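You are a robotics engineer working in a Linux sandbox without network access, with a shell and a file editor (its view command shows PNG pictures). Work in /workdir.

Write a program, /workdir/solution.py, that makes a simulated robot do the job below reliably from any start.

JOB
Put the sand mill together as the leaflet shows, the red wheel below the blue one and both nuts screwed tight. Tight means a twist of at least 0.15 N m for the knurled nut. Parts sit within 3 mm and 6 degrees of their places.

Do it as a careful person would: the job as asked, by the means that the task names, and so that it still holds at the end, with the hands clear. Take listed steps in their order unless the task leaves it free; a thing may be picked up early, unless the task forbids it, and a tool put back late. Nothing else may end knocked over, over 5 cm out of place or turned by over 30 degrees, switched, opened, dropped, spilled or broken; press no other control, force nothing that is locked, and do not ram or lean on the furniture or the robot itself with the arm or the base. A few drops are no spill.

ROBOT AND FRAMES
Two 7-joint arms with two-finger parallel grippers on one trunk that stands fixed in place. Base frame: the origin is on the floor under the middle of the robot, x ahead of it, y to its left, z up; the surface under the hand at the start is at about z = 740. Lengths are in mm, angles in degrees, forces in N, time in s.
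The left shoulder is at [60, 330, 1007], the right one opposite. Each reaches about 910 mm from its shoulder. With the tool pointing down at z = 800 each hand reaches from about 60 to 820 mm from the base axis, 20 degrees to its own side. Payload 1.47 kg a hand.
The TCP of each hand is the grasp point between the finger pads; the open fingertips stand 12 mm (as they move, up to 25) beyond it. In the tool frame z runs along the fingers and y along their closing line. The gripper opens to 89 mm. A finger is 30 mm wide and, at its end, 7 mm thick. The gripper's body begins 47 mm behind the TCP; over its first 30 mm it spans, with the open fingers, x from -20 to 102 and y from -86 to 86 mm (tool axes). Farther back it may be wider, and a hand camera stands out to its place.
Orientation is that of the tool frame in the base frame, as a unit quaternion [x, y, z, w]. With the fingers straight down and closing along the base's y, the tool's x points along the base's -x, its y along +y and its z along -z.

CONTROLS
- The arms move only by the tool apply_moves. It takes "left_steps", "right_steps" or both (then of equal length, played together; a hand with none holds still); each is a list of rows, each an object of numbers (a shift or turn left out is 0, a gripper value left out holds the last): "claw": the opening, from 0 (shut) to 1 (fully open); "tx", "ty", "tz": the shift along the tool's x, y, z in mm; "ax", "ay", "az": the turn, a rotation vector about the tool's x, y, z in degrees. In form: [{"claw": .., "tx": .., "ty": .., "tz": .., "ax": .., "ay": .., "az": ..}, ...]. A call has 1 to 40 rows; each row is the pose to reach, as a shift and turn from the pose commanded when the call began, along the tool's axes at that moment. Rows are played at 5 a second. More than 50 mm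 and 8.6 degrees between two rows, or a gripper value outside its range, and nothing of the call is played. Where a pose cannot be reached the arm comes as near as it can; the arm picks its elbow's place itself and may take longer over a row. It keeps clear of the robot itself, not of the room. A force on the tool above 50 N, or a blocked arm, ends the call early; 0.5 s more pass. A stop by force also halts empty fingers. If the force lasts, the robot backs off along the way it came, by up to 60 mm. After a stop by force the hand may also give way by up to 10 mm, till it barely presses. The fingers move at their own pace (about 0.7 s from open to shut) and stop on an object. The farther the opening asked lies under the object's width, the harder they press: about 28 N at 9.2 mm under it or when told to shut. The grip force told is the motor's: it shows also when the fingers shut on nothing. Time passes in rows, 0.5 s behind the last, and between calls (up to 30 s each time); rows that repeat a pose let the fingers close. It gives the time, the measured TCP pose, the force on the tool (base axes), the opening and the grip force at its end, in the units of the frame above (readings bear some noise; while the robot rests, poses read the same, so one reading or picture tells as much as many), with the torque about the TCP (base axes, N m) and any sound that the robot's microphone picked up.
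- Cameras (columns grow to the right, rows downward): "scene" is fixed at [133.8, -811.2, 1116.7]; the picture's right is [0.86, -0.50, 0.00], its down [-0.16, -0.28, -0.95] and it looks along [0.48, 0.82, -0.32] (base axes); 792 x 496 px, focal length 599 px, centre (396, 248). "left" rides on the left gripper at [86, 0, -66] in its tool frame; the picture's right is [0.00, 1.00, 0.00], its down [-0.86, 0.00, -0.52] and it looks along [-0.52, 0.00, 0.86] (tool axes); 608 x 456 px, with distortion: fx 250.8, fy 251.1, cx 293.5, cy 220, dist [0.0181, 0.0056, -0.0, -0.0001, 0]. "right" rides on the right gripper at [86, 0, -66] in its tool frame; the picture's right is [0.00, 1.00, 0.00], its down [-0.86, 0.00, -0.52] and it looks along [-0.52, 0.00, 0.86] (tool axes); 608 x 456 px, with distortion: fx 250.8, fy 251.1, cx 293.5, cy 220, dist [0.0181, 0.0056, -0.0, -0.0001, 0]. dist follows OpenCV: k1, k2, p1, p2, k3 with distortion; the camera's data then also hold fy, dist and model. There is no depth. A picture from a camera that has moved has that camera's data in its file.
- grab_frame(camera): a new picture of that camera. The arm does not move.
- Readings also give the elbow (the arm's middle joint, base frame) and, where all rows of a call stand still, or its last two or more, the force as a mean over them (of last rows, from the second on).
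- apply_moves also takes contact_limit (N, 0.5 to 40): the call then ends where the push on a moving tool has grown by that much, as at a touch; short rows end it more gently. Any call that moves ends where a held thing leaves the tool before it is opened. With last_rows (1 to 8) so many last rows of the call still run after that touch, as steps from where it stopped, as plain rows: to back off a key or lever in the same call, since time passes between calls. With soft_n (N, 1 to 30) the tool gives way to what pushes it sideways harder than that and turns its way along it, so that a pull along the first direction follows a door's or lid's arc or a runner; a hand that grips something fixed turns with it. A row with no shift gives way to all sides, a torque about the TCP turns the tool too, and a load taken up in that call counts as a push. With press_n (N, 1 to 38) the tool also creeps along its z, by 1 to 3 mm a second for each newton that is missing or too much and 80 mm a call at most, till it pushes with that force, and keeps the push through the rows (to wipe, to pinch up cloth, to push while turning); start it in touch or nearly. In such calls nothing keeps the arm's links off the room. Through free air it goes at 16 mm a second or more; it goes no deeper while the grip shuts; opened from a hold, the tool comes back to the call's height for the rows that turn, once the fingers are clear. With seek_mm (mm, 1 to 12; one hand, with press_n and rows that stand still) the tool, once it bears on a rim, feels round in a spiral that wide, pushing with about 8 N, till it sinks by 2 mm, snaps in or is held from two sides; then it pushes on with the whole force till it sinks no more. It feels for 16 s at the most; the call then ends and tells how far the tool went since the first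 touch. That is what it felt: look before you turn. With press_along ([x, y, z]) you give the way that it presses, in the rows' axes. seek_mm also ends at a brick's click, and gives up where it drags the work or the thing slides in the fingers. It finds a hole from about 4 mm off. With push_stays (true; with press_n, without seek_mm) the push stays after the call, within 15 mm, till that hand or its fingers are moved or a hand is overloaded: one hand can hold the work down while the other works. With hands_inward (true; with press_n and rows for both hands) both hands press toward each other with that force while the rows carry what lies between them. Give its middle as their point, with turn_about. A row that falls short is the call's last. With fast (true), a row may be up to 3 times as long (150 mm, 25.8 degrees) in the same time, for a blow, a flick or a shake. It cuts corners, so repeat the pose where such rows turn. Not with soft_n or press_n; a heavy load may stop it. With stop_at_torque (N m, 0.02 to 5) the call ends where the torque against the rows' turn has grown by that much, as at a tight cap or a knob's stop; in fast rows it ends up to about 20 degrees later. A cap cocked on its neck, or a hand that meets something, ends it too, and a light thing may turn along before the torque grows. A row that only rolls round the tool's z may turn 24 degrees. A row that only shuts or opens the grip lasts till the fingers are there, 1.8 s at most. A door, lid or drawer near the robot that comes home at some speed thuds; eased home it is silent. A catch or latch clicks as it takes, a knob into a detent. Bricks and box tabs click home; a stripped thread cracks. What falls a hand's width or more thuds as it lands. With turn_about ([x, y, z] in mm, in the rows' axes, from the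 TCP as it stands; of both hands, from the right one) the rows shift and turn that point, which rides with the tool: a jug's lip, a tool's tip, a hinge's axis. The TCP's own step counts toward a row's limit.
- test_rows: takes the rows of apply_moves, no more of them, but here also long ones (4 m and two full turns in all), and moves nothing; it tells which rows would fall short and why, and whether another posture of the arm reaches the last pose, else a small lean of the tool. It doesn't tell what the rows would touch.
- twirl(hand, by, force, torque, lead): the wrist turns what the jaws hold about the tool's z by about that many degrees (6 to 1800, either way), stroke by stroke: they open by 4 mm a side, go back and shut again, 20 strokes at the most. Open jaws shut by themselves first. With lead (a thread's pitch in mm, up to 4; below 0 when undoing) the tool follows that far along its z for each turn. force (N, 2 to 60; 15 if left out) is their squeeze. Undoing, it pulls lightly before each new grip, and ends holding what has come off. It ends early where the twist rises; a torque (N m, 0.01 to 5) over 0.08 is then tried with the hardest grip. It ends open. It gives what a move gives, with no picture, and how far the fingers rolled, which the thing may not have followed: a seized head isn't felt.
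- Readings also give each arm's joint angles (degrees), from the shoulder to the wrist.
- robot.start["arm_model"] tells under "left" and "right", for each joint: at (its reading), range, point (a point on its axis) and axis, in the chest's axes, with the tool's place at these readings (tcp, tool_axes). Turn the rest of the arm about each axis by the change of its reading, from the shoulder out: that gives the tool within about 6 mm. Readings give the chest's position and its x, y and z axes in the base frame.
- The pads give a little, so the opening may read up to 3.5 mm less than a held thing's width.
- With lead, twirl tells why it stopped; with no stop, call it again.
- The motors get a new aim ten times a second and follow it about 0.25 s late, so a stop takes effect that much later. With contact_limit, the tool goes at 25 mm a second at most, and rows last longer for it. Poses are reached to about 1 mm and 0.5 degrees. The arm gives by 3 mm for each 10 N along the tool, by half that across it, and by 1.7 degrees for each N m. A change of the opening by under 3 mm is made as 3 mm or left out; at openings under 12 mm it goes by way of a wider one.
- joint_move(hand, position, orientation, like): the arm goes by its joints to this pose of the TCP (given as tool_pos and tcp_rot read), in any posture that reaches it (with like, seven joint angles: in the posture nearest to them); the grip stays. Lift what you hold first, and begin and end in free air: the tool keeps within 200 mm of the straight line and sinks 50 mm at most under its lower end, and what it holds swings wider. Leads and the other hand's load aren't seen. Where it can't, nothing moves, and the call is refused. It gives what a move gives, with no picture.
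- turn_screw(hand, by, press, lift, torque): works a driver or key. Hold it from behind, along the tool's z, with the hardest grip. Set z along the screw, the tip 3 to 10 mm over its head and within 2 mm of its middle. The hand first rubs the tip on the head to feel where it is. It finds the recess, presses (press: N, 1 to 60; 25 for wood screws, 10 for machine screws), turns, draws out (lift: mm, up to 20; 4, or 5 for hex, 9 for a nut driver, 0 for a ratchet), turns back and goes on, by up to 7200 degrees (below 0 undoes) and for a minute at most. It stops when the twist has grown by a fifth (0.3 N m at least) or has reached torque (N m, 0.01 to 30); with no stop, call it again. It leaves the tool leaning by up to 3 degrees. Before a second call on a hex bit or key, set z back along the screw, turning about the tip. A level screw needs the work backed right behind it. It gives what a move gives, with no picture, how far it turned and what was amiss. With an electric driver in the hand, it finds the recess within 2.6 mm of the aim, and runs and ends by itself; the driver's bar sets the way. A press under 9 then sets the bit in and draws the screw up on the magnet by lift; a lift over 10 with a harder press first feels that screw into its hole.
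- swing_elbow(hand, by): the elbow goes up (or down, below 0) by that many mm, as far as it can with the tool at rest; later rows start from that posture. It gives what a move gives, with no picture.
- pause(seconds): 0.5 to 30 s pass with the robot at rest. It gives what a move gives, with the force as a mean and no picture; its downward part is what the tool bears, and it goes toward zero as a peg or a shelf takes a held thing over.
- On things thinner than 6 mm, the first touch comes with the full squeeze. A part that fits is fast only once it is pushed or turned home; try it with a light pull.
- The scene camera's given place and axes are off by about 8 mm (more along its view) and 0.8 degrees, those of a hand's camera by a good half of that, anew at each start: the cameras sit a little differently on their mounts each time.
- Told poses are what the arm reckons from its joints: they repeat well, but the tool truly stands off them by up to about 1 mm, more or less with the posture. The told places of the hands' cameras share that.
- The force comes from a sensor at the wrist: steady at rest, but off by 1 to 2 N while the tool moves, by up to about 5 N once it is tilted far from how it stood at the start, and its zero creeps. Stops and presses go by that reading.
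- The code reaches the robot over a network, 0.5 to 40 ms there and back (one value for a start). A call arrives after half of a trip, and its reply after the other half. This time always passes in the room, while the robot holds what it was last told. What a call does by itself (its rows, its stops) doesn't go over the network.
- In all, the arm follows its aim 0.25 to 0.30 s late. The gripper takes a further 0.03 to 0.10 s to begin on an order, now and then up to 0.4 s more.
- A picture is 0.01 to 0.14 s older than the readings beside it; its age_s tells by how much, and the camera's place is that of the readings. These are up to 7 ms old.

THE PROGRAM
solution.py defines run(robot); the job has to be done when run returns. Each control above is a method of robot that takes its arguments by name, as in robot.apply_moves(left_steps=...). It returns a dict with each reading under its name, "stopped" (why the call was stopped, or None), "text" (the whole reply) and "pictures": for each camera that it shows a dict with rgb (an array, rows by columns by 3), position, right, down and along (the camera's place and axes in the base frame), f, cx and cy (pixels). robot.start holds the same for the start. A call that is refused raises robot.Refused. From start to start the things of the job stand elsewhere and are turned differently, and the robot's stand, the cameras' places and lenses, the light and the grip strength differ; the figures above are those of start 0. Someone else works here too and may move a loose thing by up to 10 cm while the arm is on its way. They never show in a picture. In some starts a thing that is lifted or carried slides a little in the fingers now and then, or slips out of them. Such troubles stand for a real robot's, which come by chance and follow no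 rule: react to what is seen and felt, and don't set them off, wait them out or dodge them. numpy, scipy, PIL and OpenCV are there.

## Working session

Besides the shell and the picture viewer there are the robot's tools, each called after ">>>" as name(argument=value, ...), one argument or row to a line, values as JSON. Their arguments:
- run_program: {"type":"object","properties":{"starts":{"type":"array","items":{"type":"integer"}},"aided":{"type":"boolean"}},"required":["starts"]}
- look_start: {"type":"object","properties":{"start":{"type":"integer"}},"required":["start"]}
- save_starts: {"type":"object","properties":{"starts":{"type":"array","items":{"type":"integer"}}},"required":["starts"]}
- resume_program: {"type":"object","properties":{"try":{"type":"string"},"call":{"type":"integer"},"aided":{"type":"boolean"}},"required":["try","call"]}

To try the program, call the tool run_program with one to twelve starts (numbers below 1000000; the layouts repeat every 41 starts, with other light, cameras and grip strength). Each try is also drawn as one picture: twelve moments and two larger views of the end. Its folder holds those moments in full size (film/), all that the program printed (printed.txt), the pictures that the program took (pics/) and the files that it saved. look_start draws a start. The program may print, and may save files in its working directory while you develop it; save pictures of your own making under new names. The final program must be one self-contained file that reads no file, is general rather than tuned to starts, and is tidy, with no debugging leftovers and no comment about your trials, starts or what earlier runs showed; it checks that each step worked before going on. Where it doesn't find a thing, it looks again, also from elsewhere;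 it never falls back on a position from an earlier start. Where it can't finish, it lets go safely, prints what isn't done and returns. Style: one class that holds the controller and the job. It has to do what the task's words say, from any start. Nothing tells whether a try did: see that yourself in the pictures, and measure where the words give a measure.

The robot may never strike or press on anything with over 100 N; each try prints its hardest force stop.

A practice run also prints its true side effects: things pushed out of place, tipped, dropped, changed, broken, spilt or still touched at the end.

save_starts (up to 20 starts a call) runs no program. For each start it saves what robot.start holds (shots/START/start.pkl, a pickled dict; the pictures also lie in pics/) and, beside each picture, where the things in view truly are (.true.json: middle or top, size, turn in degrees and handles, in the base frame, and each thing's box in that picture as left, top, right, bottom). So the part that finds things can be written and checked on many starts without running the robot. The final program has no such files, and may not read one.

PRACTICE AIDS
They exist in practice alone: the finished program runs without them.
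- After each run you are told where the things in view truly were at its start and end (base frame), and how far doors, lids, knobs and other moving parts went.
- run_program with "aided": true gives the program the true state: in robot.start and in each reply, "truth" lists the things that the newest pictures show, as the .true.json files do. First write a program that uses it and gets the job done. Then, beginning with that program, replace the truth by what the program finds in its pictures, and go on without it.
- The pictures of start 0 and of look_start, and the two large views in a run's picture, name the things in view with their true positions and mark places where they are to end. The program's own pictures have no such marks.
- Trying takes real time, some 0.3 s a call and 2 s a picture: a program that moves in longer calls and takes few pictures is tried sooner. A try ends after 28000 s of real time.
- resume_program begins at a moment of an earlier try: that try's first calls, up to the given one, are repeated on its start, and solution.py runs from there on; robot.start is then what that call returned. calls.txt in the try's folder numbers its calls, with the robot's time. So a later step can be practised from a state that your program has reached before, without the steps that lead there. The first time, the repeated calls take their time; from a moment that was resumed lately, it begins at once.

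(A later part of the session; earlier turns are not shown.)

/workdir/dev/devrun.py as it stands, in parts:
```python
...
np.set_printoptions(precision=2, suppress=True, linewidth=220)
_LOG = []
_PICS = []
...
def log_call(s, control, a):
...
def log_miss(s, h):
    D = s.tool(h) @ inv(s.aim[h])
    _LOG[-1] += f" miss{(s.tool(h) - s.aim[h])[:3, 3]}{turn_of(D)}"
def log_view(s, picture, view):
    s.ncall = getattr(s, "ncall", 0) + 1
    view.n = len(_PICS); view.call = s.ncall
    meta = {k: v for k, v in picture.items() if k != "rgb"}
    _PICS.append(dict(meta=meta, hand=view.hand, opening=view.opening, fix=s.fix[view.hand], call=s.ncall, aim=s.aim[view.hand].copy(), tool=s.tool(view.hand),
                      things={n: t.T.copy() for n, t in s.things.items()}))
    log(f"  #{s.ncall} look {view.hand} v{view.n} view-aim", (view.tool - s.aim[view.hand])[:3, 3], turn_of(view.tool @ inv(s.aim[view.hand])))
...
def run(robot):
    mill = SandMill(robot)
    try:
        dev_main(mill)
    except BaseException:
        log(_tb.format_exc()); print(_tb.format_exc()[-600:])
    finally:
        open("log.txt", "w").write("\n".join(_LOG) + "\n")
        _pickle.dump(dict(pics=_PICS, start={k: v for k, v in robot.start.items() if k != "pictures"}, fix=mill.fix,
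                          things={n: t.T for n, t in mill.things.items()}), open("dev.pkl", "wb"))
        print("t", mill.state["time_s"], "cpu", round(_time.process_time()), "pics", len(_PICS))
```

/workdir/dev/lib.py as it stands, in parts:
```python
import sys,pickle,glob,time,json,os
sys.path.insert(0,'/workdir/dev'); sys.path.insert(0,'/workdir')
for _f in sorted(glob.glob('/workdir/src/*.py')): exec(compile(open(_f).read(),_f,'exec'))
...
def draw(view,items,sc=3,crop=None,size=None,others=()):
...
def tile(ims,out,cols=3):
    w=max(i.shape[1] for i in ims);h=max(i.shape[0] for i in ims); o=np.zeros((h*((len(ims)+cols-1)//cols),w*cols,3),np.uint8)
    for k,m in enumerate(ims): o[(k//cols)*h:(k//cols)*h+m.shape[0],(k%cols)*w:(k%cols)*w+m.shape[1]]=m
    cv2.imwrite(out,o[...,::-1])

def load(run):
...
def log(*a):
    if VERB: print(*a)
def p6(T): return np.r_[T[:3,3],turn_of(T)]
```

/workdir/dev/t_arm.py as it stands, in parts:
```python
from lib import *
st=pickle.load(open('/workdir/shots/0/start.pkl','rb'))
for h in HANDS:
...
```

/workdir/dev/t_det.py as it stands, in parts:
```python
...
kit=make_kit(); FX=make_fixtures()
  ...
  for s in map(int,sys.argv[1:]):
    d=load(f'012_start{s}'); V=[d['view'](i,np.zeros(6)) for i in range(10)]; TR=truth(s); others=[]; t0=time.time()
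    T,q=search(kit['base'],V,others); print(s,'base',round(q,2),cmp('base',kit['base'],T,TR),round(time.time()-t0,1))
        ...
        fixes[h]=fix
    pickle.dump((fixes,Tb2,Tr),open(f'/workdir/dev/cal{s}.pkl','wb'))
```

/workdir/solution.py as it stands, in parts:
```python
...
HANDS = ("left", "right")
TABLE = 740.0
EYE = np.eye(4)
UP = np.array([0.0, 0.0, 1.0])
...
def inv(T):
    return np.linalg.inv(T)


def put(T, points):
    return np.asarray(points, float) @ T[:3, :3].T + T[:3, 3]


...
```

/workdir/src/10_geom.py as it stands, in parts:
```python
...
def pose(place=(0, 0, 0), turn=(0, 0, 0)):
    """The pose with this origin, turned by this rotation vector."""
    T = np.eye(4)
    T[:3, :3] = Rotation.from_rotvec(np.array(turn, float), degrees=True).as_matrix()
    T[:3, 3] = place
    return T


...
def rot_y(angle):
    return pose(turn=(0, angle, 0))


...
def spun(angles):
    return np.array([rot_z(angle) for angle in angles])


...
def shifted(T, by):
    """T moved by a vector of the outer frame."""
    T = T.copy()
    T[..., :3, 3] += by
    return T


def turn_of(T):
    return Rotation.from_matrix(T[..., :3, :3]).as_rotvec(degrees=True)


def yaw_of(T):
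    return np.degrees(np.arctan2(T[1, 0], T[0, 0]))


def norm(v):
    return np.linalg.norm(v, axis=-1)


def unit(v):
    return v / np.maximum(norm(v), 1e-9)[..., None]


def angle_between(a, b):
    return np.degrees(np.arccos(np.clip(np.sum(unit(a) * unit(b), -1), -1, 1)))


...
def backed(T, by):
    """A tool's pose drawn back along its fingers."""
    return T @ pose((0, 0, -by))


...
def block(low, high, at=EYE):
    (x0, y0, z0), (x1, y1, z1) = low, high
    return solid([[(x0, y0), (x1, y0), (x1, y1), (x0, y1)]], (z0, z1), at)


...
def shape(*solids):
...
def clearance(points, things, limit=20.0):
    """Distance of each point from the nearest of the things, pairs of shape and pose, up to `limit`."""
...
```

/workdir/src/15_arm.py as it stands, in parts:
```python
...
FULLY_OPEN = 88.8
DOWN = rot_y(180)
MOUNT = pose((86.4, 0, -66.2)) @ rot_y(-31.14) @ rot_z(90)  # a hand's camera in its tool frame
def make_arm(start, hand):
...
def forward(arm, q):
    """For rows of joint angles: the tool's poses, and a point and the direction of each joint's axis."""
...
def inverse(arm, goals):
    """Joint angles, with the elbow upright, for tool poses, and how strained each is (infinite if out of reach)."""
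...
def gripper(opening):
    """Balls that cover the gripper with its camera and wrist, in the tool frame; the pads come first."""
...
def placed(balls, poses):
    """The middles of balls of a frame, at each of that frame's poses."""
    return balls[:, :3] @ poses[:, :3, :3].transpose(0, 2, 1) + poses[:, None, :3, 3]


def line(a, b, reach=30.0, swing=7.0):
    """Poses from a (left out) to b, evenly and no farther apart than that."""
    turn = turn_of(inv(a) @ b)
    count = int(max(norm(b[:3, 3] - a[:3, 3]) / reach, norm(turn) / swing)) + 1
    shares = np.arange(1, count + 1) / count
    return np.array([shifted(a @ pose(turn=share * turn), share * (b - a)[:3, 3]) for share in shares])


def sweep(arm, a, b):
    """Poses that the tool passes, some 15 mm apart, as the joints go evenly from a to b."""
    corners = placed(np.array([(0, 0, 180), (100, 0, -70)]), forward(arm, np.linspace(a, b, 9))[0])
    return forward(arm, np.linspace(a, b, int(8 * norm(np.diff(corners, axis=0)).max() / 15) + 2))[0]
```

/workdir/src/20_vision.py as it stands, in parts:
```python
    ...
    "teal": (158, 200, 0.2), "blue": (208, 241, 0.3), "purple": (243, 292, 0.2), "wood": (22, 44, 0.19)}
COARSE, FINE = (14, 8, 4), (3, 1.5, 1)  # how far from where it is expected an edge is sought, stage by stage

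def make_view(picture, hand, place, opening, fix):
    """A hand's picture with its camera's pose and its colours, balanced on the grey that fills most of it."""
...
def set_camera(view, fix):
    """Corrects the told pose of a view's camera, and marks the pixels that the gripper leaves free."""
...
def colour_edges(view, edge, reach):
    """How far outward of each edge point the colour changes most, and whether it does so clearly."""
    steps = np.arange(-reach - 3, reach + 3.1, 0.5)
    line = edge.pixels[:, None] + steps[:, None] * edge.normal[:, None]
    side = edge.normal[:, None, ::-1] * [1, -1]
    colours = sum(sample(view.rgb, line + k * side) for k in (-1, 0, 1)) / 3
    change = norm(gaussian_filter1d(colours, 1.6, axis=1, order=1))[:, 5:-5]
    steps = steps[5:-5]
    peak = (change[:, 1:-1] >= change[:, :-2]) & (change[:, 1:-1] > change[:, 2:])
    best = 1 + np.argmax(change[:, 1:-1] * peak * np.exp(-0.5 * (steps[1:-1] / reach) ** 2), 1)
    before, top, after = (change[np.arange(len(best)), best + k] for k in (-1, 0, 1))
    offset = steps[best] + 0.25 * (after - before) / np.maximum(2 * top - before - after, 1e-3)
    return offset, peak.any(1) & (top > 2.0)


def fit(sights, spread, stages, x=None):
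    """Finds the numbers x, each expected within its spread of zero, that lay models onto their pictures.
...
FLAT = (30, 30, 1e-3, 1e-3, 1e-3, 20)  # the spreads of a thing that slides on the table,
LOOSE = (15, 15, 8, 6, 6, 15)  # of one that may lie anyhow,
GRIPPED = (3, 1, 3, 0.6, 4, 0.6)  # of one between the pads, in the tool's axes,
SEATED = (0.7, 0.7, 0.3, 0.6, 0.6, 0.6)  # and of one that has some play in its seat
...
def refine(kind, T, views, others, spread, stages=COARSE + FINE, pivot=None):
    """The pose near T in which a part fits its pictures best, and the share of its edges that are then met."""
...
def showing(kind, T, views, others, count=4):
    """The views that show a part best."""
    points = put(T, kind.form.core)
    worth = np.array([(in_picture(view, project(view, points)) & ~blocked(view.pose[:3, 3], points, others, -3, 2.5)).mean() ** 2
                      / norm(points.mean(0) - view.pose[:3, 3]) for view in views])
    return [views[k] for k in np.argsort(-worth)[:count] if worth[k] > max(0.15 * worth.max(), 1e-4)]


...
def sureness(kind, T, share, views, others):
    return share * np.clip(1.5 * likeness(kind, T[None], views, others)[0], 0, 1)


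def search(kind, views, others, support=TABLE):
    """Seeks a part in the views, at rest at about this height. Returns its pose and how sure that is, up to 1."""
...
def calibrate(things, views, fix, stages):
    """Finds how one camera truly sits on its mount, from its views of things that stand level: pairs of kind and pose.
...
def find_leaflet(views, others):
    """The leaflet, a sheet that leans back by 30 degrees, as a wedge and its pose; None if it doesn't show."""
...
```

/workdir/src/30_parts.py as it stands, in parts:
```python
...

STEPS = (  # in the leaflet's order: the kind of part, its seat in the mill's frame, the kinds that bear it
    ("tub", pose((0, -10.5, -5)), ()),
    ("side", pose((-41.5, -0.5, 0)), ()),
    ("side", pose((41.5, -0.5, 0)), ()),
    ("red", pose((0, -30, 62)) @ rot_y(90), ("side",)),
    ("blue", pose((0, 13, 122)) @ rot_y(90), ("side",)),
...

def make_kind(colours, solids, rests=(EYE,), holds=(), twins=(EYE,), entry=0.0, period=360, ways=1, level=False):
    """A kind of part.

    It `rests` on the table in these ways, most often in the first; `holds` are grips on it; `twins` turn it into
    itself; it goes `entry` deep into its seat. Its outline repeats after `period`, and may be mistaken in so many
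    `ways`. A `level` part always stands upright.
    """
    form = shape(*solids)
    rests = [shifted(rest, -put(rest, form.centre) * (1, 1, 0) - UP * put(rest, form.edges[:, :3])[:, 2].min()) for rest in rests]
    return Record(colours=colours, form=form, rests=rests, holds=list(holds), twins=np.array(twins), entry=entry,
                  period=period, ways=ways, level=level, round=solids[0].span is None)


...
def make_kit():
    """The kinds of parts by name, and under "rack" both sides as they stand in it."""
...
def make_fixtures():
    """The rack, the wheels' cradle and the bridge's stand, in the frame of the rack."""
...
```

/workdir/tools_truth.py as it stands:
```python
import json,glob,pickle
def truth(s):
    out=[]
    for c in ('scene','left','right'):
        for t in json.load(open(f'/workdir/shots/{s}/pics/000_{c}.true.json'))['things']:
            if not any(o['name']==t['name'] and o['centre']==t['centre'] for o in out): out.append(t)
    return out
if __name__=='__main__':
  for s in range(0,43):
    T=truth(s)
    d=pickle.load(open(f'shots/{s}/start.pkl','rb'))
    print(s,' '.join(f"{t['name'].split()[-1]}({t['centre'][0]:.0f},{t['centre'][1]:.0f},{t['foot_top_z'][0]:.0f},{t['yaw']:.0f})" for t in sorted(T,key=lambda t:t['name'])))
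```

View /workdir/v/a.png

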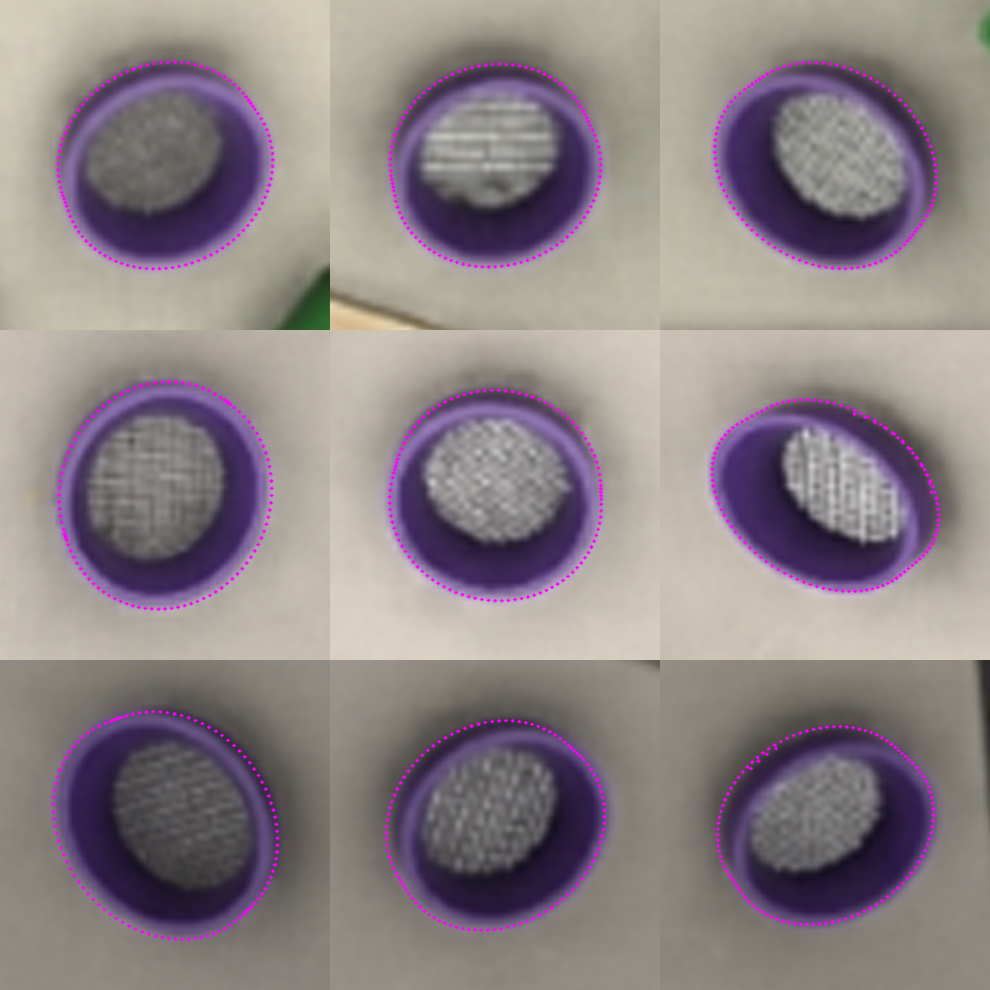

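```bash
cd /workdir && python - <<'E'
import re
s=open('src/20_vision.py').read()
s=s.replace("""    change = norm(gaussian_filter1d(colours, 1.6, axis=1, order=1))[:, 5:-5]
""","""    colours -= SHADE * colours.mean(2, keepdims=True)
    change = norm(gaussian_filter1d(colours, 1.6, axis=1, order=1))[:, 5:-5]
""").replace("(top > 2.0)","(top > 2.0 * (1 - SHADE))")
s=s.replace("COARSE, FINE =","SHADE = 0.0\nCOARSE, FINE =")
open('src/20_vision.py','w').write(s)
E
cat > dev/t_shade.py <<'E'
from t_det import *
import lib
res={}
for s in (0,1,2,3,8,9,22,24,25,34,35,36):
    d=load(f'012_start{s}'); fixes,Tb,Tr=pickle.load(open(f'dev/cal{s}.pkl','rb')); V=[d['view'](i,fixes[d['pics'][i]['hand']]) for i in range(10)]; TR=truth(s)
    for n in ('sieve','funnel','tub','nut','bridge','base','rack'):
        if n=='base': T0=Tb
        elif n=='rack': T0=Tr
        else:
            t=[t for t in TR if n in t['name']]
            if not t or t[0]['tilt']>2: continue
            t=t[0]; T0=pose((*t['centre'][:2],t['foot_top_z'][0]),(0,0,t['yaw']))
        others=[(kit['rack'].form,Tr),(kit['base'].form,Tb)]; others=[o for o in others if o[0] is not kit[n].form]
        near=showing(kit[n],T0,V,others)
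        for sh in (0,0.4,0.65,0.8):
            lib.SHADE=sh
            T,q=refine(kit[n],T0,near,others,LOOSE)
            res.setdefault((n,sh),[]).append((norm((put(T,kit[n].form.centre)-put(T0,kit[n].form.centre))[:2]),abs(put(T,kit[n].form.centre)[2]-put(T0,kit[n].form.centre)[2]),angle_between(T[:3,2],UP),q))
for k,v in res.items(): print(k,np.mean(v,0),np.max(v,0)[:3],np.min(v,0)[3].round(2))
E
python dev/t_shade.py
```

```text
('sieve', 0) [0.9  1.82 4.08 0.76] [1.56 2.86 6.76] 0.68
('sieve', 0.4) [0.83 1.43 4.   0.8 ] [1.63 2.17 6.75] 0.72
('sieve', 0.65) [0.76 0.8  3.66 0.91] [1.38 1.55 5.69] 0.83
('sieve', 0.8) [0.69 0.37 2.78 0.92] [1.33 1.9  4.92] 0.86
('funnel', 0) [1.25 1.35 0.93 0.7 ] [3.   3.71 1.56] 0.6
('funnel', 0.4) [0.97 1.01 0.66 0.74] [2.94 2.24 1.02] 0.66
('funnel', 0.65) [0.81 1.02 0.42 0.87] [2.83 2.22 0.78] 0.79
('funnel', 0.8) [0.75 1.19 0.41 0.98] [2.54 2.31 0.98] 0.95
('tub', 0) [0.98 0.65 1.42 0.75] [3.17 1.47 6.01] 0.67
('tub', 0.4) [0.99 0.68 1.62 0.75] [3.23 1.58 6.13] 0.68
('tub', 0.65) [1.   0.86 1.97 0.73] [3.47 1.87 5.95] 0.64
('tub', 0.8) [1.05 1.39 2.43 0.71] [3.97 2.77 5.91] 0.6
('nut', 0) [1.08 0.69 3.58 0.99] [3.99 2.62 8.34] 0.91
('nut', 0.4) [1.08 0.7  3.58 0.99] [3.99 2.63 8.35] 0.91
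('nut', 0.65) [1.08 0.7  3.62 0.99] [3.99 2.63 8.36] 0.91
('nut', 0.8) [1.08 0.7  3.73 0.99] [3.99 2.64 8.42] 0.91
('bridge', 0) [0.84 0.28 0.4  0.89] [1.54 0.71 0.71] 0.83
('bridge', 0.4) [0.83 0.27 0.58 0.88] [1.54 0.7  1.4 ] 0.83
('bridge', 0.65) [0.82 0.31 1.04 0.87] [1.52 0.81 2.62] 0.82
('bridge', 0.8) [0.8  0.38 1.77 0.85] [1.44 1.35 4.23] 0.78
('base', 0) [0.65 0.41 0.22 0.94] [1.48 1.28 0.44] 0.85
('base', 0.4) [0.65 0.39 0.19 0.94] [1.48 1.32 0.41] 0.85
('base', 0.65) [0.67 0.43 0.16 0.94] [1.47 1.35 0.37] 0.85
('base', 0.8) [0.68 0.47 0.16 0.93] [1.47 1.37 0.34] 0.85
('rack', 0) [1.31 0.07 0.12 0.86] [2.44 0.26 0.44] 0.84
('rack', 0.4) [1.31 0.07 0.11 0.88] [2.44 0.25 0.46] 0.85
('rack', 0.65) [1.31 0.07 0.1  0.88] [2.44 0.29 0.45] 0.86
('rack', 0.8) [1.32 0.08 0.1  0.87] [2.44 0.36 0.42] 0.85
```

```bash
cd /workdir && python - <<'E'
s=open('src/20_vision.py').read()
s=s.replace("""    colours -= SHADE * colours.mean(2, keepdims=True)
""","""    colours -= SHADE * edge.outline[:, None, None] * colours.mean(2, keepdims=True)
""").replace("(top > 2.0 * (1 - SHADE))","(top > 2.0 * (1 - SHADE * edge.outline))")
open('src/20_vision.py','w').write(s)
E
sed -i 's/for sh in (0,0.4,0.65,0.8)/for sh in (0,0.7,0.85)/' dev/t_shade.py; python dev/t_shade.py
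cat > dev/t_ov.py <<'E'
from t_det import *
import lib; lib.SHADE=0.8
ims=[]; n=sys.argv[1]
for s in map(int,sys.argv[2:]):
    d=load(f'012_start{s}'); fixes,Tb,Tr=pickle.load(open(f'dev/cal{s}.pkl','rb')); V=[d['view'](i,fixes[d['pics'][i]['hand']]) for i in range(10)]; TR=truth(s)
    t=[t for t in TR if n in t['name']][0]
    T=pose((*t['centre'][:2],740),(0,0,t['yaw'])); near=showing(kit[n],T,V,[])
    T,q=refine(kit[n],T,near,[],FLAT); print(p6(T),q)
    for v in near[:3]: ims.append(draw(v,[(kit[n].form,T)],size=330))
tile(ims,'v/a.png',3)
E
python dev/t_ov.py tub 0 34
```

```text
('sieve', 0) [0.9  1.82 4.08 0.76] [1.56 2.86 6.76] 0.68
('sieve', 0.7) [0.74 0.67 3.39 0.92] [1.3  1.11 5.04] 0.83
('sieve', 0.85) [0.69 0.52 2.78 0.93] [1.33 2.3  5.2 ] 0.85
('funnel', 0) [1.25 1.35 0.93 0.7 ] [3.   3.71 1.56] 0.6
('funnel', 0.7) [0.79 1.1  0.42 0.92] [2.66 2.24 0.81] 0.86
('funnel', 0.85) [0.75 1.24 0.43 0.98] [2.5  2.34 1.1 ] 0.95
('tub', 0) [0.98 0.65 1.42 0.75] [3.17 1.47 6.01] 0.67
('tub', 0.7) [0.98 0.74 1.73 0.78] [3.27 1.37 6.32] 0.69
('tub', 0.85) [0.98 0.86 2.06 0.8 ] [3.54 1.48 7.28] 0.68
('nut', 0) [1.08 0.69 3.58 0.99] [3.99 2.62 8.34] 0.91
('nut', 0.7) [1.08 0.7  3.64 0.99] [3.99 2.63 8.37] 0.9
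('nut', 0.85) [1.07 0.71 3.77 0.99] [4.   2.65 8.47] 0.91
('bridge', 0) [0.84 0.28 0.4  0.89] [1.54 0.71 0.71] 0.83
('bridge', 0.7) [0.83 0.25 0.54 0.88] [1.6  0.64 1.1 ] 0.84
('bridge', 0.85) [0.82 0.24 0.53 0.9 ] [1.6  0.53 1.04] 0.87
('base', 0) [0.65 0.41 0.22 0.94] [1.48 1.28 0.44] 0.85
('base', 0.7) [0.66 0.43 0.16 0.93] [1.46 1.35 0.4 ] 0.84
('base', 0.85) [0.67 0.44 0.15 0.92] [1.54 1.38 0.42] 0.84
('rack', 0) [1.31 0.07 0.12 0.86] [2.44 0.26 0.44] 0.84
('rack', 0.7) [1.31 0.08 0.1  0.87] [2.44 0.33 0.43] 0.85
('rack', 0.85) [1.32 0.12 0.1  0.87] [2.45 0.41 0.38] 0.84
[ 425.65 -204.63  740.      0.     -0.     44.34] 0.7807766860564703
[743.09 -50.31 740.    -0.    -0.   117.91] 0.7956681407817956
```

View /workdir/v/a.png

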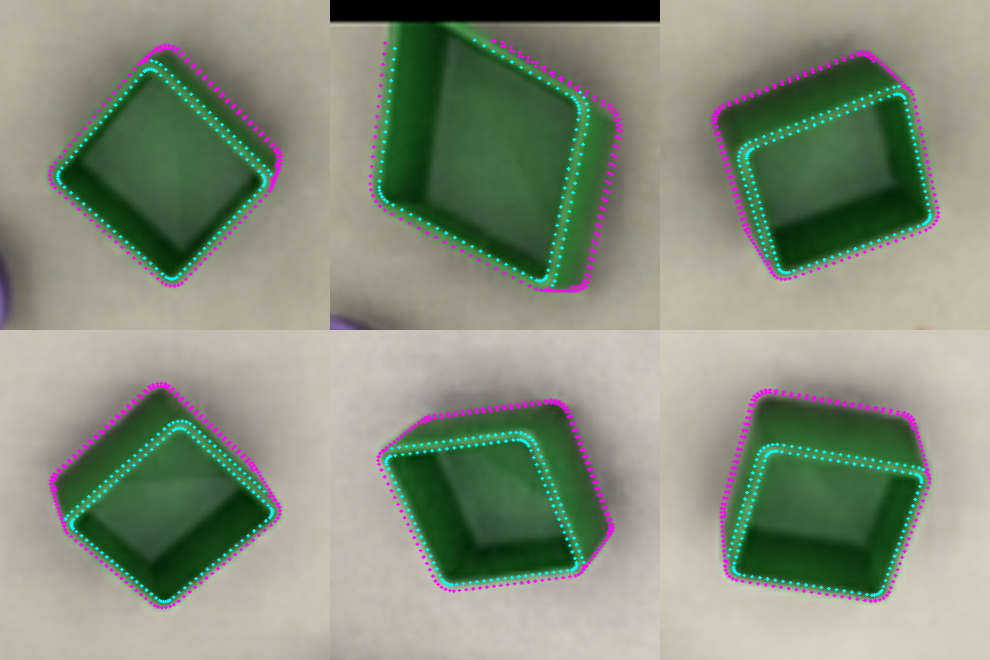

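```bash
cd /workdir && python - <<'E'
s=open('src/20_vision.py').read()
s=s.replace("SHADE = 0.0\n","")
s=s.replace("""    colours -= SHADE * edge.outline[:, None, None] * colours.mean(2, keepdims=True)
""","""    shade = 0.8 * edge.outline  # along an outline, hue tells more than brightness
    colours -= shade[:, None, None] * colours.mean(2, keepdims=True)
""").replace("(top > 2.0 * (1 - SHADE * edge.outline))","(top > 2 * (1 - shade))")
open('src/20_vision.py','w').write(s)

s=open('src/15_arm.py').read()
a=s.index("def sweep(")
s=s[:a]+'''def sweep(arm, a, b):
    """Joint angles on the even way from a to b, at which the tool stands some 15 mm apart."""
    corners = placed(np.array([(0, 0, 180), (100, 0, -70)]), forward(arm, np.linspace(a, b, 9))[0])
    return np.linspace(a, b, int(8 * norm(np.diff(corners, axis=0)).max() / 15) + 2)


def room(arm, q, balls, obstacles, floor=TABLE):
    """For rows of joint angles, how far each ball of the tool and of the forearm stays from the obstacles and the floor."""
    T, joints, _ = forward(arm, q)
    forearm = joints[:, 4, None] + np.linspace(0, 0.6, 5)[:, None] * (joints[:, 3, None] - joints[:, 4, None])
    middles = np.concatenate([placed(balls, T), forearm], 1)
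    gaps = clearance(middles.reshape(-1, 3), obstacles, 80.0).reshape(middles.shape[:2])
    return np.minimum(gaps, middles[..., 2] - floor) - np.r_[balls[:, 3], np.full(5, 55)]
'''
open('src/15_arm.py','w').write(s)

s=open('src/30_parts.py').read()
a=s.index("STEPS = ("); b=s.index("def make_kind")
s=s[:a]+'''STEPS = {  # in the leaflet's order: each part's seat in the mill's frame, and the parts that bear it
    "tub": (pose((0, -10.5, -5)), ()),
    "side 1": (pose((-41.5, -0.5, 0)), ()),
    "side 2": (pose((41.5, -0.5, 0)), ()),
    "red wheel": (pose((0, -30, 62)) @ rot_y(90), ("side 1", "side 2")),
    "blue wheel": (pose((0, 13, 122)) @ rot_y(90), ("side 1", "side 2")),
    "bridge": (pose((0, 17.5, 165)), ("side 1", "side 2")),
    "nut 1": (pose((-41.5, 36.5, 175)), ("bridge",)),
    "nut 2": (pose((41.5, 36.5, 175)), ("bridge",)),
    "funnel": (pose((0, 2.5, 161)), ("bridge",)),
    "sieve": (pose((0, 2.5, 214)), ("funnel",))}


'''+s[b:]
open('src/30_parts.py','w').write(s)
E
python - <<'E'
import sys; sys.path.insert(0,'/workdir/dev')
from lib import *
st=pickle.load(open('/workdir/shots/0/start.pkl','rb'))
arm=make_arm(st,'left'); q,s=inverse(arm,np.array([pose((600,100,900))@DOWN])); T,P,A=forward(arm,q); print(q,P[0],A[0])
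from tools_truth import truth
for s in range(41):
    b=[t for t in truth(s) if 'base' in t['name']][0]; B=pose((*b['centre'][:2],762),(0,0,b['yaw']))
    N=[put(B@STEPS[n][0],(0,0,0)) for n in ('nut 1','nut 2','sieve')]
    d=[[int(norm(p[:2]-(60,y))) for p in N] for y in (330,-330)]
    print(s,b['centre'][:2],b['yaw'],d,'FAR' if max(min(a,c) for a,c in zip(*d))>650 else '')
E
```

```text
[[  23.06   25.79    0.     93.7     0.     60.5  -156.93]] [[  59.97  329.99 1007.  ]
 [  59.97  329.99 1007.  ]
 [ 177.3   279.99 1270.83]
 [ 220.77  261.48 1247.92]
 [ 530.12  129.75 1146.78]
 [ 530.12  129.75 1146.78]
 [ 600.01   99.95 1049.8 ]] [[ 0.    0.   -1.  ]
 [ 0.39  0.92  0.  ]
 [-0.4   0.17 -0.9 ]
 [ 0.39  0.92  0.  ]
 [-0.8   0.34  0.49]
 [ 0.39  0.92  0.  ]
 [-0.    0.    1.  ]]
0 [633.0, 14.0] 100.0 [[654, 599, 652], [619, 651, 665]] FAR
1 [583.0, 4.0] -178.0 [[671, 604, 617], [639, 566, 619]] 
2 [719.0, 15.0] -85.0 [[742, 783, 732], [793, 763, 746]] FAR
3 [631.0, 122.0] 3.0 [[555, 633, 606], [717, 783, 729]] 
4 [496.0, 91.0] -59.0 [[482, 551, 498], [651, 634, 608]] 
5 [464.0, 119.0] -91.0 [[472, 507, 458], [659, 599, 605]] 
6 [527.0, 35.0] 73.0 [[530, 507, 549], [537, 608, 591]] 
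7 [680.0, 50.0] 46.0 [[632, 661, 677], [678, 759, 726]] FAR
8 [572.0, 65.0] -169.0 [[631, 569, 578], [669, 593, 645]] 
9 [520.0, 140.0] 96.0 [[488, 446, 495], [603, 658, 655]] 
10 [596.0, 147.0] 103.0 [[559, 513, 564], [665, 707, 715]] 
11 [555.0, 79.0] -90.0 [[571, 606, 557], [696, 646, 644]] 
12 [521.0, 60.0] -160.0 [[588, 538, 536], [632, 552, 602]] 
13 [696.0, 112.0] -95.0 [[699, 718, 674], [829, 777, 776]] FAR
14 [617.0, 0.0] -172.0 [[702, 640, 648], [673, 595, 646]] FAR
15 [585.0, -45.0] 77.0 [[629, 596, 642], [542, 600, 595]] 
16 [585.0, -37.0] -141.0 [[687, 666, 642], [648, 568, 601]] 
17 [477.0, -106.0] 4.0 [[548, 604, 601], [453, 526, 474]] 
18 [545.0, -4.0] 59.0 [[556, 551, 586], [531, 608, 583]] 
19 [566.0, 60.0] 111.0 [[583, 518, 571], [592, 617, 636]] 
20 [583.0, 82.0] 77.0 [[554, 535, 576], [610, 677, 664]] 
21 [555.0, 74.0] -60.0 [[544, 611, 558], [682, 669, 641]] 
22 [679.0, -29.0] -25.0 [[671, 754, 715], [692, 742, 690]] FAR
23 [644.0, -40.0] -94.0 [[705, 743, 693], [704, 664, 654]] FAR
24 [576.0, -13.0] -5.0 [[565, 640, 618], [596, 660, 607]] 
25 [569.0, -58.0] 180.0 [[695, 631, 641], [598, 523, 575]] 
26 [434.0, -9.0] -92.0 [[508, 559, 506], [547, 494, 494]] 
27 [480.0, -14.0] 85.0 [[538, 489, 540], [470, 529, 523]] 
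28 [487.0, 92.0] 21.0 [[434, 490, 486], [579, 653, 601]] 
29 [620.0, 138.0] -141.0 [[645, 603, 594], [771, 688, 729]] 
30 [528.0, 54.0] 35.0 [[493, 529, 541], [568, 650, 605]] 
31 [555.0, 120.0] -15.0 [[492, 575, 537], [679, 722, 671]] 
32 [521.0, 60.0] 92.0 [[528, 481, 532], [549, 603, 601]] 
33 [475.0, -22.0] 140.0 [[586, 504, 544], [493, 472, 514]] 
34 [563.0, 32.0] 100.0 [[586, 529, 582], [569, 607, 617]] 
35 [571.0, -1.0] 79.0 [[592, 560, 606], [552, 612, 605]] 
36 [637.0, -63.0] -4.0 [[643, 717, 696], [619, 689, 636]] FAR
37 [604.0, 20.0] 155.0 [[671, 589, 626], [640, 594, 644]] 
38 [345.0, 94.0] -102.0 [[386, 422, 372], [563, 488, 511]] 
39 [701.0, 13.0] 1.0 [[661, 737, 713], [708, 780, 728]] FAR
40 [648.0, 22.0] -41.0 [[633, 713, 664], [708, 733, 687]] FAR
```

```bash
cd /workdir && cat > src/40_plans.py <<'E'
# ---------------------------------------------------------------- plans

def standoff(T, seated):
    """Where the open hand waits, before it takes a part at this tool pose or after it has let go of it."""
    return backed(T, 35 if seated else 55)


def effort(arm, kind, T, holds, others, seated=False, lean=70):
    """For each hold on a part at pose T: how hard it is for the arm (infinite if it can't be), and the part's easiest twin."""
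    twins = T @ kind.twins
    tools = twins[:, None] @ np.array([hold.tool for hold in holds])
    tilt = angle_between(tools[..., :3, 2], -UP)
    cost = np.where(tilt < lean, (tilt / 35) ** 2 + [hold.cost for hold in holds], np.inf)
    widths = np.broadcast_to([hold.width for hold in holds], cost.shape)
    spare, rise = (6, kind.entry + 8) if seated else (14, 25)
    stations = ((tools, 0, others), (tools, spare, others + [(kind.form, T)]),
                (standoff(tools, seated), spare, others), (shifted(tools, rise * UP), 0, others))
    for width in np.unique(widths):
        for poses, wider, obstacles in stations:
            live = np.isfinite(cost) & (widths == width)
            if live.any():
                q, strain = inverse(arm, poses[live])
                gaps = room(arm, q, gripper(min(width + wider, FULLY_OPEN)), obstacles)
                cramp = 0.3 * (np.maximum(1 - gaps / 6, 0) ** 2).sum(1) ** 0.5 + 0.2 * np.maximum(1 - gaps[:, PADS:].min(1) / 25, 0)
                cost[live] += np.where(gaps.min(1) > 0.7, strain / 2 + cramp, np.inf)
    return cost.min(0), twins[cost.argmin(0)]


def plan(arms, kind, start, goal, stops, others, held=None, lean=70):
    """The first leg of the easiest way for a part from pose `start` to its seat, if need be by way of stops on the table.

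    Returns the whole way's effort, the hand and the hold, the part's poses (as twins) at the leg's two ends and
    whether the leg ends in the seat; None if there is no way.
    """
    holds = kind.holds + ([held.hold] if held else [])
    poses = [start, goal] + stops
    tables = [[effort(arms[hand], kind, T, holds, others, k == 1, lean if k == 1 else 70) for hand in HANDS] for k, T in enumerate(poses)]
    cost = np.array([[table[0] for table in row] for row in tables])
    if held:
        cost[0] = np.inf
        cost[0, HANDS.index(held.hand), -1] = 0
    legs = (cost[:, None] + cost).reshape(len(poses), len(poses), -1) + 4
    total, before = dijkstra(legs.min(2), indices=1, return_predecessors=True)
    if np.isinf(total[0]):
        return None
    end = before[0]
    side, k = divmod(legs[0, end].argmin(), len(holds))
    return Record(effort=total[0], hand=HANDS[side], hold=holds[k], start=tables[0][side][1][k], end=tables[end][side][1][k],
                  seated=end == 1)


def route(arm, start, q_start, goal, balls, obstacles, margin):
    """Poses that lead clear of everything to the goal: the shortest way by the joints over poses in free air, or None."""
    nodes = [start, goal]
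    for end in (start, goal):
        inward = unit((arm.points[0] - end[:3, 3]) * (1, 1, 0))
        nodes += [shifted(end, up * UP + back * inward) for up in (40, 90, 150, 220, 300) for back in (0, 70, 170)]
        nodes += [backed(end, by) for by in (60, 130)]
    nodes += [pose((x, arm.side * y, 1150), (0, 0, yaw)) @ DOWN for x, y in ((350, 430), (400, 100)) for yaw in (-90, 90, 180)]
    nodes = np.array(nodes)
    q, strain = inverse(arm, nodes)
    if np.isinf(strain[1]):
        return None
    q[0], strain[0] = q_start, 0
    nodes, q = nodes[np.isfinite(strain)], q[np.isfinite(strain)]
    spare = room(arm, q[:2], balls, obstacles, TABLE + 55).min(1) - 2
    lengths = np.abs(q[:, None] - q) @ (1, 1, 1, 1, 0.6, 0.6, 0.3) + 6
    clear = set()
    while True:
        total, before = dijkstra(lengths, indices=1, return_predecessors=True)
        if np.isinf(total[0]):
            return None
        path = [0]
        while path[-1] != 1:
            path.append(before[path[-1]])
        for a, b in (leg for leg in zip(path, path[1:]) if leg not in clear):
            way = sweep(arm, q[a], q[b])
            places = forward(arm, way)[0][:, :3, 3]
            need = np.minimum((spare + 0.2 * norm(places[:, None] - nodes[:2, :3, 3])).min(1), margin)
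            if (norm(places - np.linspace(places[0], places[-1], len(places))).max() > 150
                    or places[:, 2].min() < places[[0, -1], 2].min() - 35
                    or (room(arm, way, balls, obstacles, TABLE + 55).min(1) < need).any()):
                lengths[a, b] = lengths[b, a] = np.inf
                break
            clear.add((a, b))
        else:
            return nodes[path[1:]]


E
cat > src/50_job.py <<'E'
# ---------------------------------------------------------------- the controller and the job

PARKED = (300, 500, 1090, -50)  # x, y, z and yaw of the left hand; the right hand's are mirrored
SURVEY = ((400, 400, 1070, -20), (540, 400, 1070, -70), (620, 220, 1070, -40), (590, 110, 1070, 20), (420, 130, 1070, 0))
HOVER = 8.0


def require(condition, trouble):
    if not condition:
        raise RuntimeError(trouble)


class SandMill:
    def __init__(self, robot):
        self.robot = robot
        self.state = dict(robot.start)
        self.kit = make_kit()
        self.arms = {hand: make_arm(robot.start, hand) for hand in HANDS}
        self.aim = {hand: self.tool(hand) for hand in HANDS}
        self.fix = {hand: np.zeros(6) for hand in HANDS}
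        self.poses = {}
        self.seated = []
        self.fixtures = [(shape(block((200, -900, 740), (1200, 900, 1010))), EYE)]
        self.held = None

    def kind(self, name):
        return self.kit[name.split()[0]]

    def obstacles(self, *left_out):
        return self.fixtures + [(self.kind(name).form, T) for name, T in self.poses.items() if name not in left_out]

    # ------------------------------------------------------------ moving

    def call(self, control, **arguments):
        self.state.update(getattr(self.robot, control)(**arguments))
        log_call(self, control, arguments)  # dev
        return self.state["stopped"]

    def tool(self, hand):
        return pose(self.state[hand + "_tool_pos"], Rotation.from_quat(self.state[hand + "_tcp_rot"]).as_rotvec(degrees=True))

    def opening(self, hand):
        return float(np.clip(round(self.state[hand + "_grip_width"]), 0, FULLY_OPEN))

    def spot(self, hand, x, y, z, yaw):
        side = self.arms[hand].side
        return pose((x, side * y, z), (0, 0, side * yaw)) @ DOWN

    def play(self, hand, poses, opening=None, **options):
        """Leads a hand through the poses, one a row. Returns why it was stopped, if it was."""
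        steps = inv(self.aim[hand]) @ poses
        rows = [dict(zip(("tx", "ty", "tz", "ax", "ay", "az"), map(float, values))) for values in np.c_[steps[:, :3, 3], turn_of(steps)]]
        if opening is not None:
            rows[0]["claw"] = float(np.clip(opening / FULLY_OPEN, 0, 1))
        stopped = self.call("apply_moves", **{hand + "_steps": rows}, **options)
        self.aim[hand] = poses[-1]
        log_miss(self, hand)  # dev
        if stopped or "press_n" in options or norm((self.tool(hand) - self.aim[hand])[:3, 3]) > 4:
            self.aim[hand] = self.tool(hand)
        return stopped

    def move(self, hand, goal, reach=30.0, **options):
        return self.play(hand, line(self.aim[hand], goal, reach), **options)

    def jaws(self, hand, opening):
        self.play(hand, np.array([self.aim[hand]] * 2), opening)

    def swing(self, hand, goal):
        """Goes straight by the joints to a pose, into the posture that the plans are made for."""
        q = inverse(self.arms[hand], goal[None])[0][0]
        stopped = self.call("joint_move", hand=hand, position=goal[:3, 3].tolist(),
                            orientation=Rotation.from_matrix(goal[:3, :3]).as_quat().tolist(), like=q.tolist())
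        self.aim[hand] = self.tool(hand) if stopped else goal
        log_miss(self, hand)  # dev
        require(not stopped, stopped)

    def travel(self, hand, goal):
        """Takes a hand, with what it holds, round all things to a pose; the other hand makes way."""
        for other in HANDS:
            if other != hand:
                self.park(other)
        self.go(hand, goal)

    def go(self, hand, goal):
        balls = gripper(self.opening(hand))
        if self.held and self.held.hand == hand:
            cloud = put(inv(self.held.hold.tool), self.kind(self.held.name).form.cloud)
            balls = np.vstack([balls, np.c_[cloud, np.ones(len(cloud))]])
        for margin in (20, 9, 3):
            stops = route(self.arms[hand], self.aim[hand], self.state[hand + "_joint angles"], goal, balls, self.obstacles(), margin)
            if stops is not None:
                for stop in stops:
                    self.swing(hand, stop)
                return
        raise RuntimeError(f"the {hand} hand has no free way")

    def park(self, hand):
        if norm((self.aim[hand] - self.spot(hand, *PARKED))[:3, 3]) > 10:
            self.go(hand, self.spot(hand, *PARKED))

    def wake(self):
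        for hand in HANDS:
            self.move(hand, shifted(self.aim[hand], UP * max(1100 - self.aim[hand][2, 3], 0)), opening=FULLY_OPEN)
            self.swing(hand, self.spot(hand, *PARKED))

    # ------------------------------------------------------------ looking

    def look(self, hand):
        picture = self.robot.grab_frame(camera=hand)["pictures"][hand]
        view = make_view(picture, hand, self.tool(hand)[:3, 3], self.opening(hand), self.fix[hand])
        log_view(self, picture, view)  # dev
        return view

    def survey(self, stops=SURVEY):
        views = []
        for hand in HANDS:
            for stop in stops:
                self.travel(hand, self.spot(hand, *stop))
                views.append(self.look(hand))
        return views

    def adjust(self, hand, views, things, stages):
        """Finds how a hand's camera sits on its mount; of several guesses at the things in view, the best one counts."""
        views = [view for view in views if view.hand == hand]
        self.fix[hand], poses, share = max((calibrate(guess, views, self.fix[hand], stages) for guess in things), key=lambda found: found[2])
        for view in views:
            set_camera(view, self.fix[hand])
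        log("adjust", hand, self.fix[hand], p6(poses[0]), share)  # dev
        return poses

    def find_all(self):
        base, rack = self.kit["base"], self.kit["rack"]
        views = self.survey()
        B, sure = search(base, views, [])
        for hand in HANDS:
            B, = self.adjust(hand, views, [[(base, B @ turn)] for turn in spun((0, 90, 180, 270))], (20,) + COARSE + FINE)
        R, sure = search(rack, views, [(base.form, B)])
        for hand in HANDS:
            B, R = self.adjust(hand, views, [[(base, B), (rack, R)]], FINE)
        self.poses = {"base": B, "side 1": R @ RACK_SLOTS[0], "side 2": R @ RACK_SLOTS[1]}
        self.fixtures = [(form, R) for form in make_fixtures()]
        self.fixtures.append(find_leaflet(views, self.obstacles()))
        for name in ("red wheel", "blue wheel", "tub", "bridge", "funnel", "sieve", "nut 1", "nut 2"):
            self.poses[name], sure = search(self.kind(name), views, self.obstacles(), TABLE + 18 * (name == "bridge"))
            log("found", name, p6(self.poses[name]), sure)  # dev
        for hand in HANDS[::-1]:
            self.study_base(hand, views)

    def study_base(self, hand, views):
        """Looks at the base from near by and from several sides, to know the camera's mount closely."""
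        base, B = self.kit["base"], self.poses["base"]
        poses = np.array([pose(B[:3, 3], (0, 0, yaw)) @ rot_y(lean) @ pose((0, 0, 105)) @ DOWN
                          for yaw in range(0, 360, 20) for lean in (0, -20, 20)])
        q, strain = inverse(self.arms[hand], poses)
        usable = (strain < 1) & (room(self.arms[hand], q, gripper(FULLY_OPEN), self.obstacles()).min(1) > 25)
        poses, rolls = poses[usable], q[usable, 6]
        if len(poses):
            for k in sorted({np.abs(rolls - roll).argmin() for roll in (-130, 0, 130)}, key=lambda k: rolls[k]):
                self.travel(hand, poses[k])
                views = views + [self.look(hand)]
            self.poses["base"], = self.adjust(hand, views, [[(base, B)]], FINE)

    def set_mill(self, T):
        self.poses["base"] = T
        for name in self.seated:
            self.poses[name] = T @ STEPS[name][0]

    def sight_mill(self, view, hiding):
        """Sets the mill's pose to what a view shows."""
        names, start = ["base"] + self.seated, self.poses["base"]
        others = [self.obstacles(name) + hiding for name in names]

        def sights(x):
            moved = start @ pose(x[:3], x[3:]) @ inv(start)
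            return [(self.kind(name), moved @ self.poses[name], view, view.pose, rest) for name, rest in zip(names, others)]

        x, share, _ = fit(sights, (5, 5, 0.3, 0.05, 0.05, 3), COARSE[1:] + FINE)
        log("  mill", x, share)  # dev
        require(share > 0.4, "the mill isn't where it was")
        self.set_mill(pose(start[:3, 3] + start[:3, :3] @ x[:3] * (1, 1, 0), (0, 0, yaw_of(start) + x[5])))

    def sight_seat(self, name, view, hiding):
        """The pose of a part's seat, going by the parts that bear it."""
        self.sight_mill(view, hiding)
        seat, bearers = STEPS[name]
        seat = self.poses["base"] @ seat
        shifts = [np.zeros(3)] * (not bearers)
        for bearer in bearers:
            T, share = refine(self.kind(bearer), self.poses[bearer], [view], self.obstacles(bearer) + hiding, SEATED, FINE)
            shifts.append((T @ inv(self.poses[bearer]) @ seat - seat)[:3, 3])
            log("  bearer", bearer, shifts[-1], share)  # dev
        return shifted(seat, np.mean(shifts, 0))

    def sight_grip(self, view):
        """Sets the hold to how the part sits between the pads in a view. Returns the part's shape and pose."""
        kind, hold = self.kind(self.held.name), self.held.hold
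        T, share = refine(kind, view.tool @ inv(hold.tool), [view], [], GRIPPED, COARSE[1:] + FINE, view.tool)
        log("  grip", p6(inv(view.tool) @ T @ hold.tool), share)  # dev
        hold.tool = inv(T) @ view.tool
        return kind.form, T

    # ------------------------------------------------------------ handling

    def way_for(self, name):
        """The next leg of a part's way to its seat."""
        start = self.aim[self.held.hand] @ inv(self.held.hold.tool) if self.held else self.poses[name]
        leg = plan(self.arms, self.kind(name), start, self.poses["base"] @ STEPS[name][0], [], self.obstacles(name), self.held,
                   5 if "nut" in name else 70)
        require(leg, f"no hand can bring the {name} to its seat")
        log("plan", name, leg.hand, leg.effort, p6(leg.start @ leg.hold.tool), p6(leg.end @ leg.hold.tool), leg.seated)  # dev
        return leg

    def take(self, name):
        kind, leg = self.kind(name), self.way_for(name)
        hand, hold, T = leg.hand, leg.hold, leg.start
        self.travel(hand, standoff(T @ hold.tool, False))
        self.jaws(hand, FULLY_OPEN if hold.width > 20 else 40)
        view = self.look(hand)
        T, share = refine(kind, T, [view], self.obstacles(name), NEAR)
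        log("  sight", p6(T)[:3] - p6(leg.start)[:3], turn_of(T @ inv(leg.start)), share)  # dev
        require(sureness(kind, T, share, [view], self.obstacles(name)) > 0.25, f"the {name} isn't where it was")
        self.poses[name] = T
        self.move(hand, standoff(T @ hold.tool, False), opening=hold.width + 14)
        require(not self.move(hand, T @ hold.tool, contact_limit=6), f"something is in the way of the {name}")
        self.jaws(hand, hold.width - 11)
        require(abs(self.state[hand + "_grip_width"] + 1 - hold.width) < 3, f"the {name} isn't between the pads")
        self.held = Record(name=name, hand=hand, hold=Record(tool=inv(self.poses.pop(name)) @ self.tool(hand), width=hold.width, cost=0.0))
        stopped = self.move(hand, shifted(self.aim[hand], 25 * UP), 12)
        require(not stopped, stopped)
        self.sight_grip(self.look(hand))

    def mount(self, name):
        kind, leg = self.kind(name), self.way_for(name)
        hand, hold = leg.hand, self.held.hold
        twin = inv(self.poses["base"] @ STEPS[name][0]) @ leg.end
        above = (kind.entry + HOVER) * UP
        self.travel(hand, shifted(leg.end @ hold.tool, above + 6 * UP))
        for _ in range(3):
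            view = self.look(hand)
            seat = self.sight_seat(name, view, [self.sight_grip(view)]) @ twin
            log("  off", (shifted(seat @ hold.tool, above) - view.tool)[:3, 3], turn_of(seat @ hold.tool @ inv(view.tool)))  # dev
            if norm((shifted(seat @ hold.tool, above) - view.tool)[:3, 3]) < 2:
                break
            self.move(hand, shifted(seat @ hold.tool, above))
        self.insert(name, seat)

    def insert(self, name, seat):
        kind, hand, hold = self.kind(name), self.held.hand, self.held.hold
        home = seat @ hold.tool
        self.play(hand, np.r_[[shifted(home, (kind.entry + 3) * UP)] * 2, line(shifted(home, (kind.entry + 3) * UP), shifted(home, -4 * UP), 3)],
                  contact_limit=6)
        short = (self.tool(hand) - home)[2, 3]
        log("  short", short)  # dev
        if "nut" in name:
            return self.screw(name, seat)
        require(short < 2, f"the {name} doesn't go home")
        self.release(seat)
        self.seated.append(name)
        view = self.look(hand)
        T, share = refine(kind, seat, [view], self.obstacles(name), LOOSE)
        log("  placed", p6(T)[:3] - p6(seat)[:3], turn_of(T @ inv(seat)), share)  # dev

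    def release(self, T):
        hand, width = self.held.hand, self.held.hold.width
        self.poses[self.held.name], self.held = T, None
        self.jaws(hand, width + 7)
        self.move(hand, standoff(self.aim[hand], True), 12)

    def screw(self, name, seat):
        raise RuntimeError("nut")

    def build(self):
        self.wake()
        self.find_all()
        for name in STEPS:
            self.take(name)
            self.mount(name)


def run(robot):
    SandMill(robot).build()
E
python - <<'E'
s=open('/workdir/src/20_vision.py').read()
s=s.replace("LOOSE = (15,","NEAR = (30, 30, 0.5, 1, 1, 20)  # of one whose rest is known,\nLOOSE = (15,")
open('/workdir/src/20_vision.py','w').write(s)
s=open('/workdir/src/15_arm.py').read()
s=s.replace("DOWN = rot_y(180)","PADS = 30  # so many of the gripper's balls are its pads\nDOWN = rot_y(180)")
open('/workdir/src/15_arm.py','w').write(s)
s=open('/workdir/dev/devrun.py').read()
s=s.replace("things={n: t.T.copy() for n, t in s.things.items()}))","poses=dict(s.poses), seated=list(s.seated), held=_cp(s.held)))")
s=s.replace("things={n: t.T for n, t in mill.things.items()})","poses=mill.poses)")
s=s.replace("_LOG = []","import copy as _copy\ndef _cp(h): return h and dict(name=h.name, hand=h.hand, tool=h.hold.tool.copy(), width=h.hold.width)\n_LOG = []")
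open('/workdir/dev/devrun.py','w').write(s)
import sys; sys.path.insert(0,'/workdir/dev')
from lib import *
b=gripper(40); print(b[:34])
E
```

```text
[[-11.5   23.5   20.37   3.5 ]
 [-11.5   23.5   15.12   3.5 ]
 [-11.5   23.5    9.87   3.5 ]
 [ -5.75  23.5   20.37   3.5 ]
 [ -5.75  23.5   15.12   3.5 ]
 [ -5.75  23.5    9.87   3.5 ]
 [  0.    23.5   20.37   3.5 ]
 [  0.    23.5   15.12   3.5 ]
 [  0.    23.5    9.87   3.5 ]
 [  5.75  23.5   20.37   3.5 ]
 [  5.75  23.5   15.12   3.5 ]
 [  5.75  23.5    9.87   3.5 ]
 [ 11.5   23.5   20.37   3.5 ]
 [ 11.5   23.5   15.12   3.5 ]
 [ 11.5   23.5    9.87   3.5 ]
 [-11.5  -23.5   20.37   3.5 ]
 [-11.5  -23.5   15.12   3.5 ]
 [-11.5  -23.5    9.87   3.5 ]
 [ -5.75 -23.5   20.37   3.5 ]
 [ -5.75 -23.5   15.12   3.5 ]
 [ -5.75 -23.5    9.87   3.5 ]
 [  0.   -23.5   20.37   3.5 ]
 [  0.   -23.5   15.12   3.5 ]
 [  0.   -23.5    9.87   3.5 ]
 [  5.75 -23.5   20.37   3.5 ]
 [  5.75 -23.5   15.12   3.5 ]
 [  5.75 -23.5    9.87   3.5 ]
 [ 11.5  -23.5   20.37   3.5 ]
 [ 11.5  -23.5   15.12   3.5 ]
 [ 11.5  -23.5    9.87   3.5 ]
 [ -9.5   26.     3.87   6.  ]
 [ -9.5   26.    -2.63   6.  ]
 [ -9.5   26.    -9.13   6.  ]
 [ -3.17  26.     3.87   6.  ]]
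```

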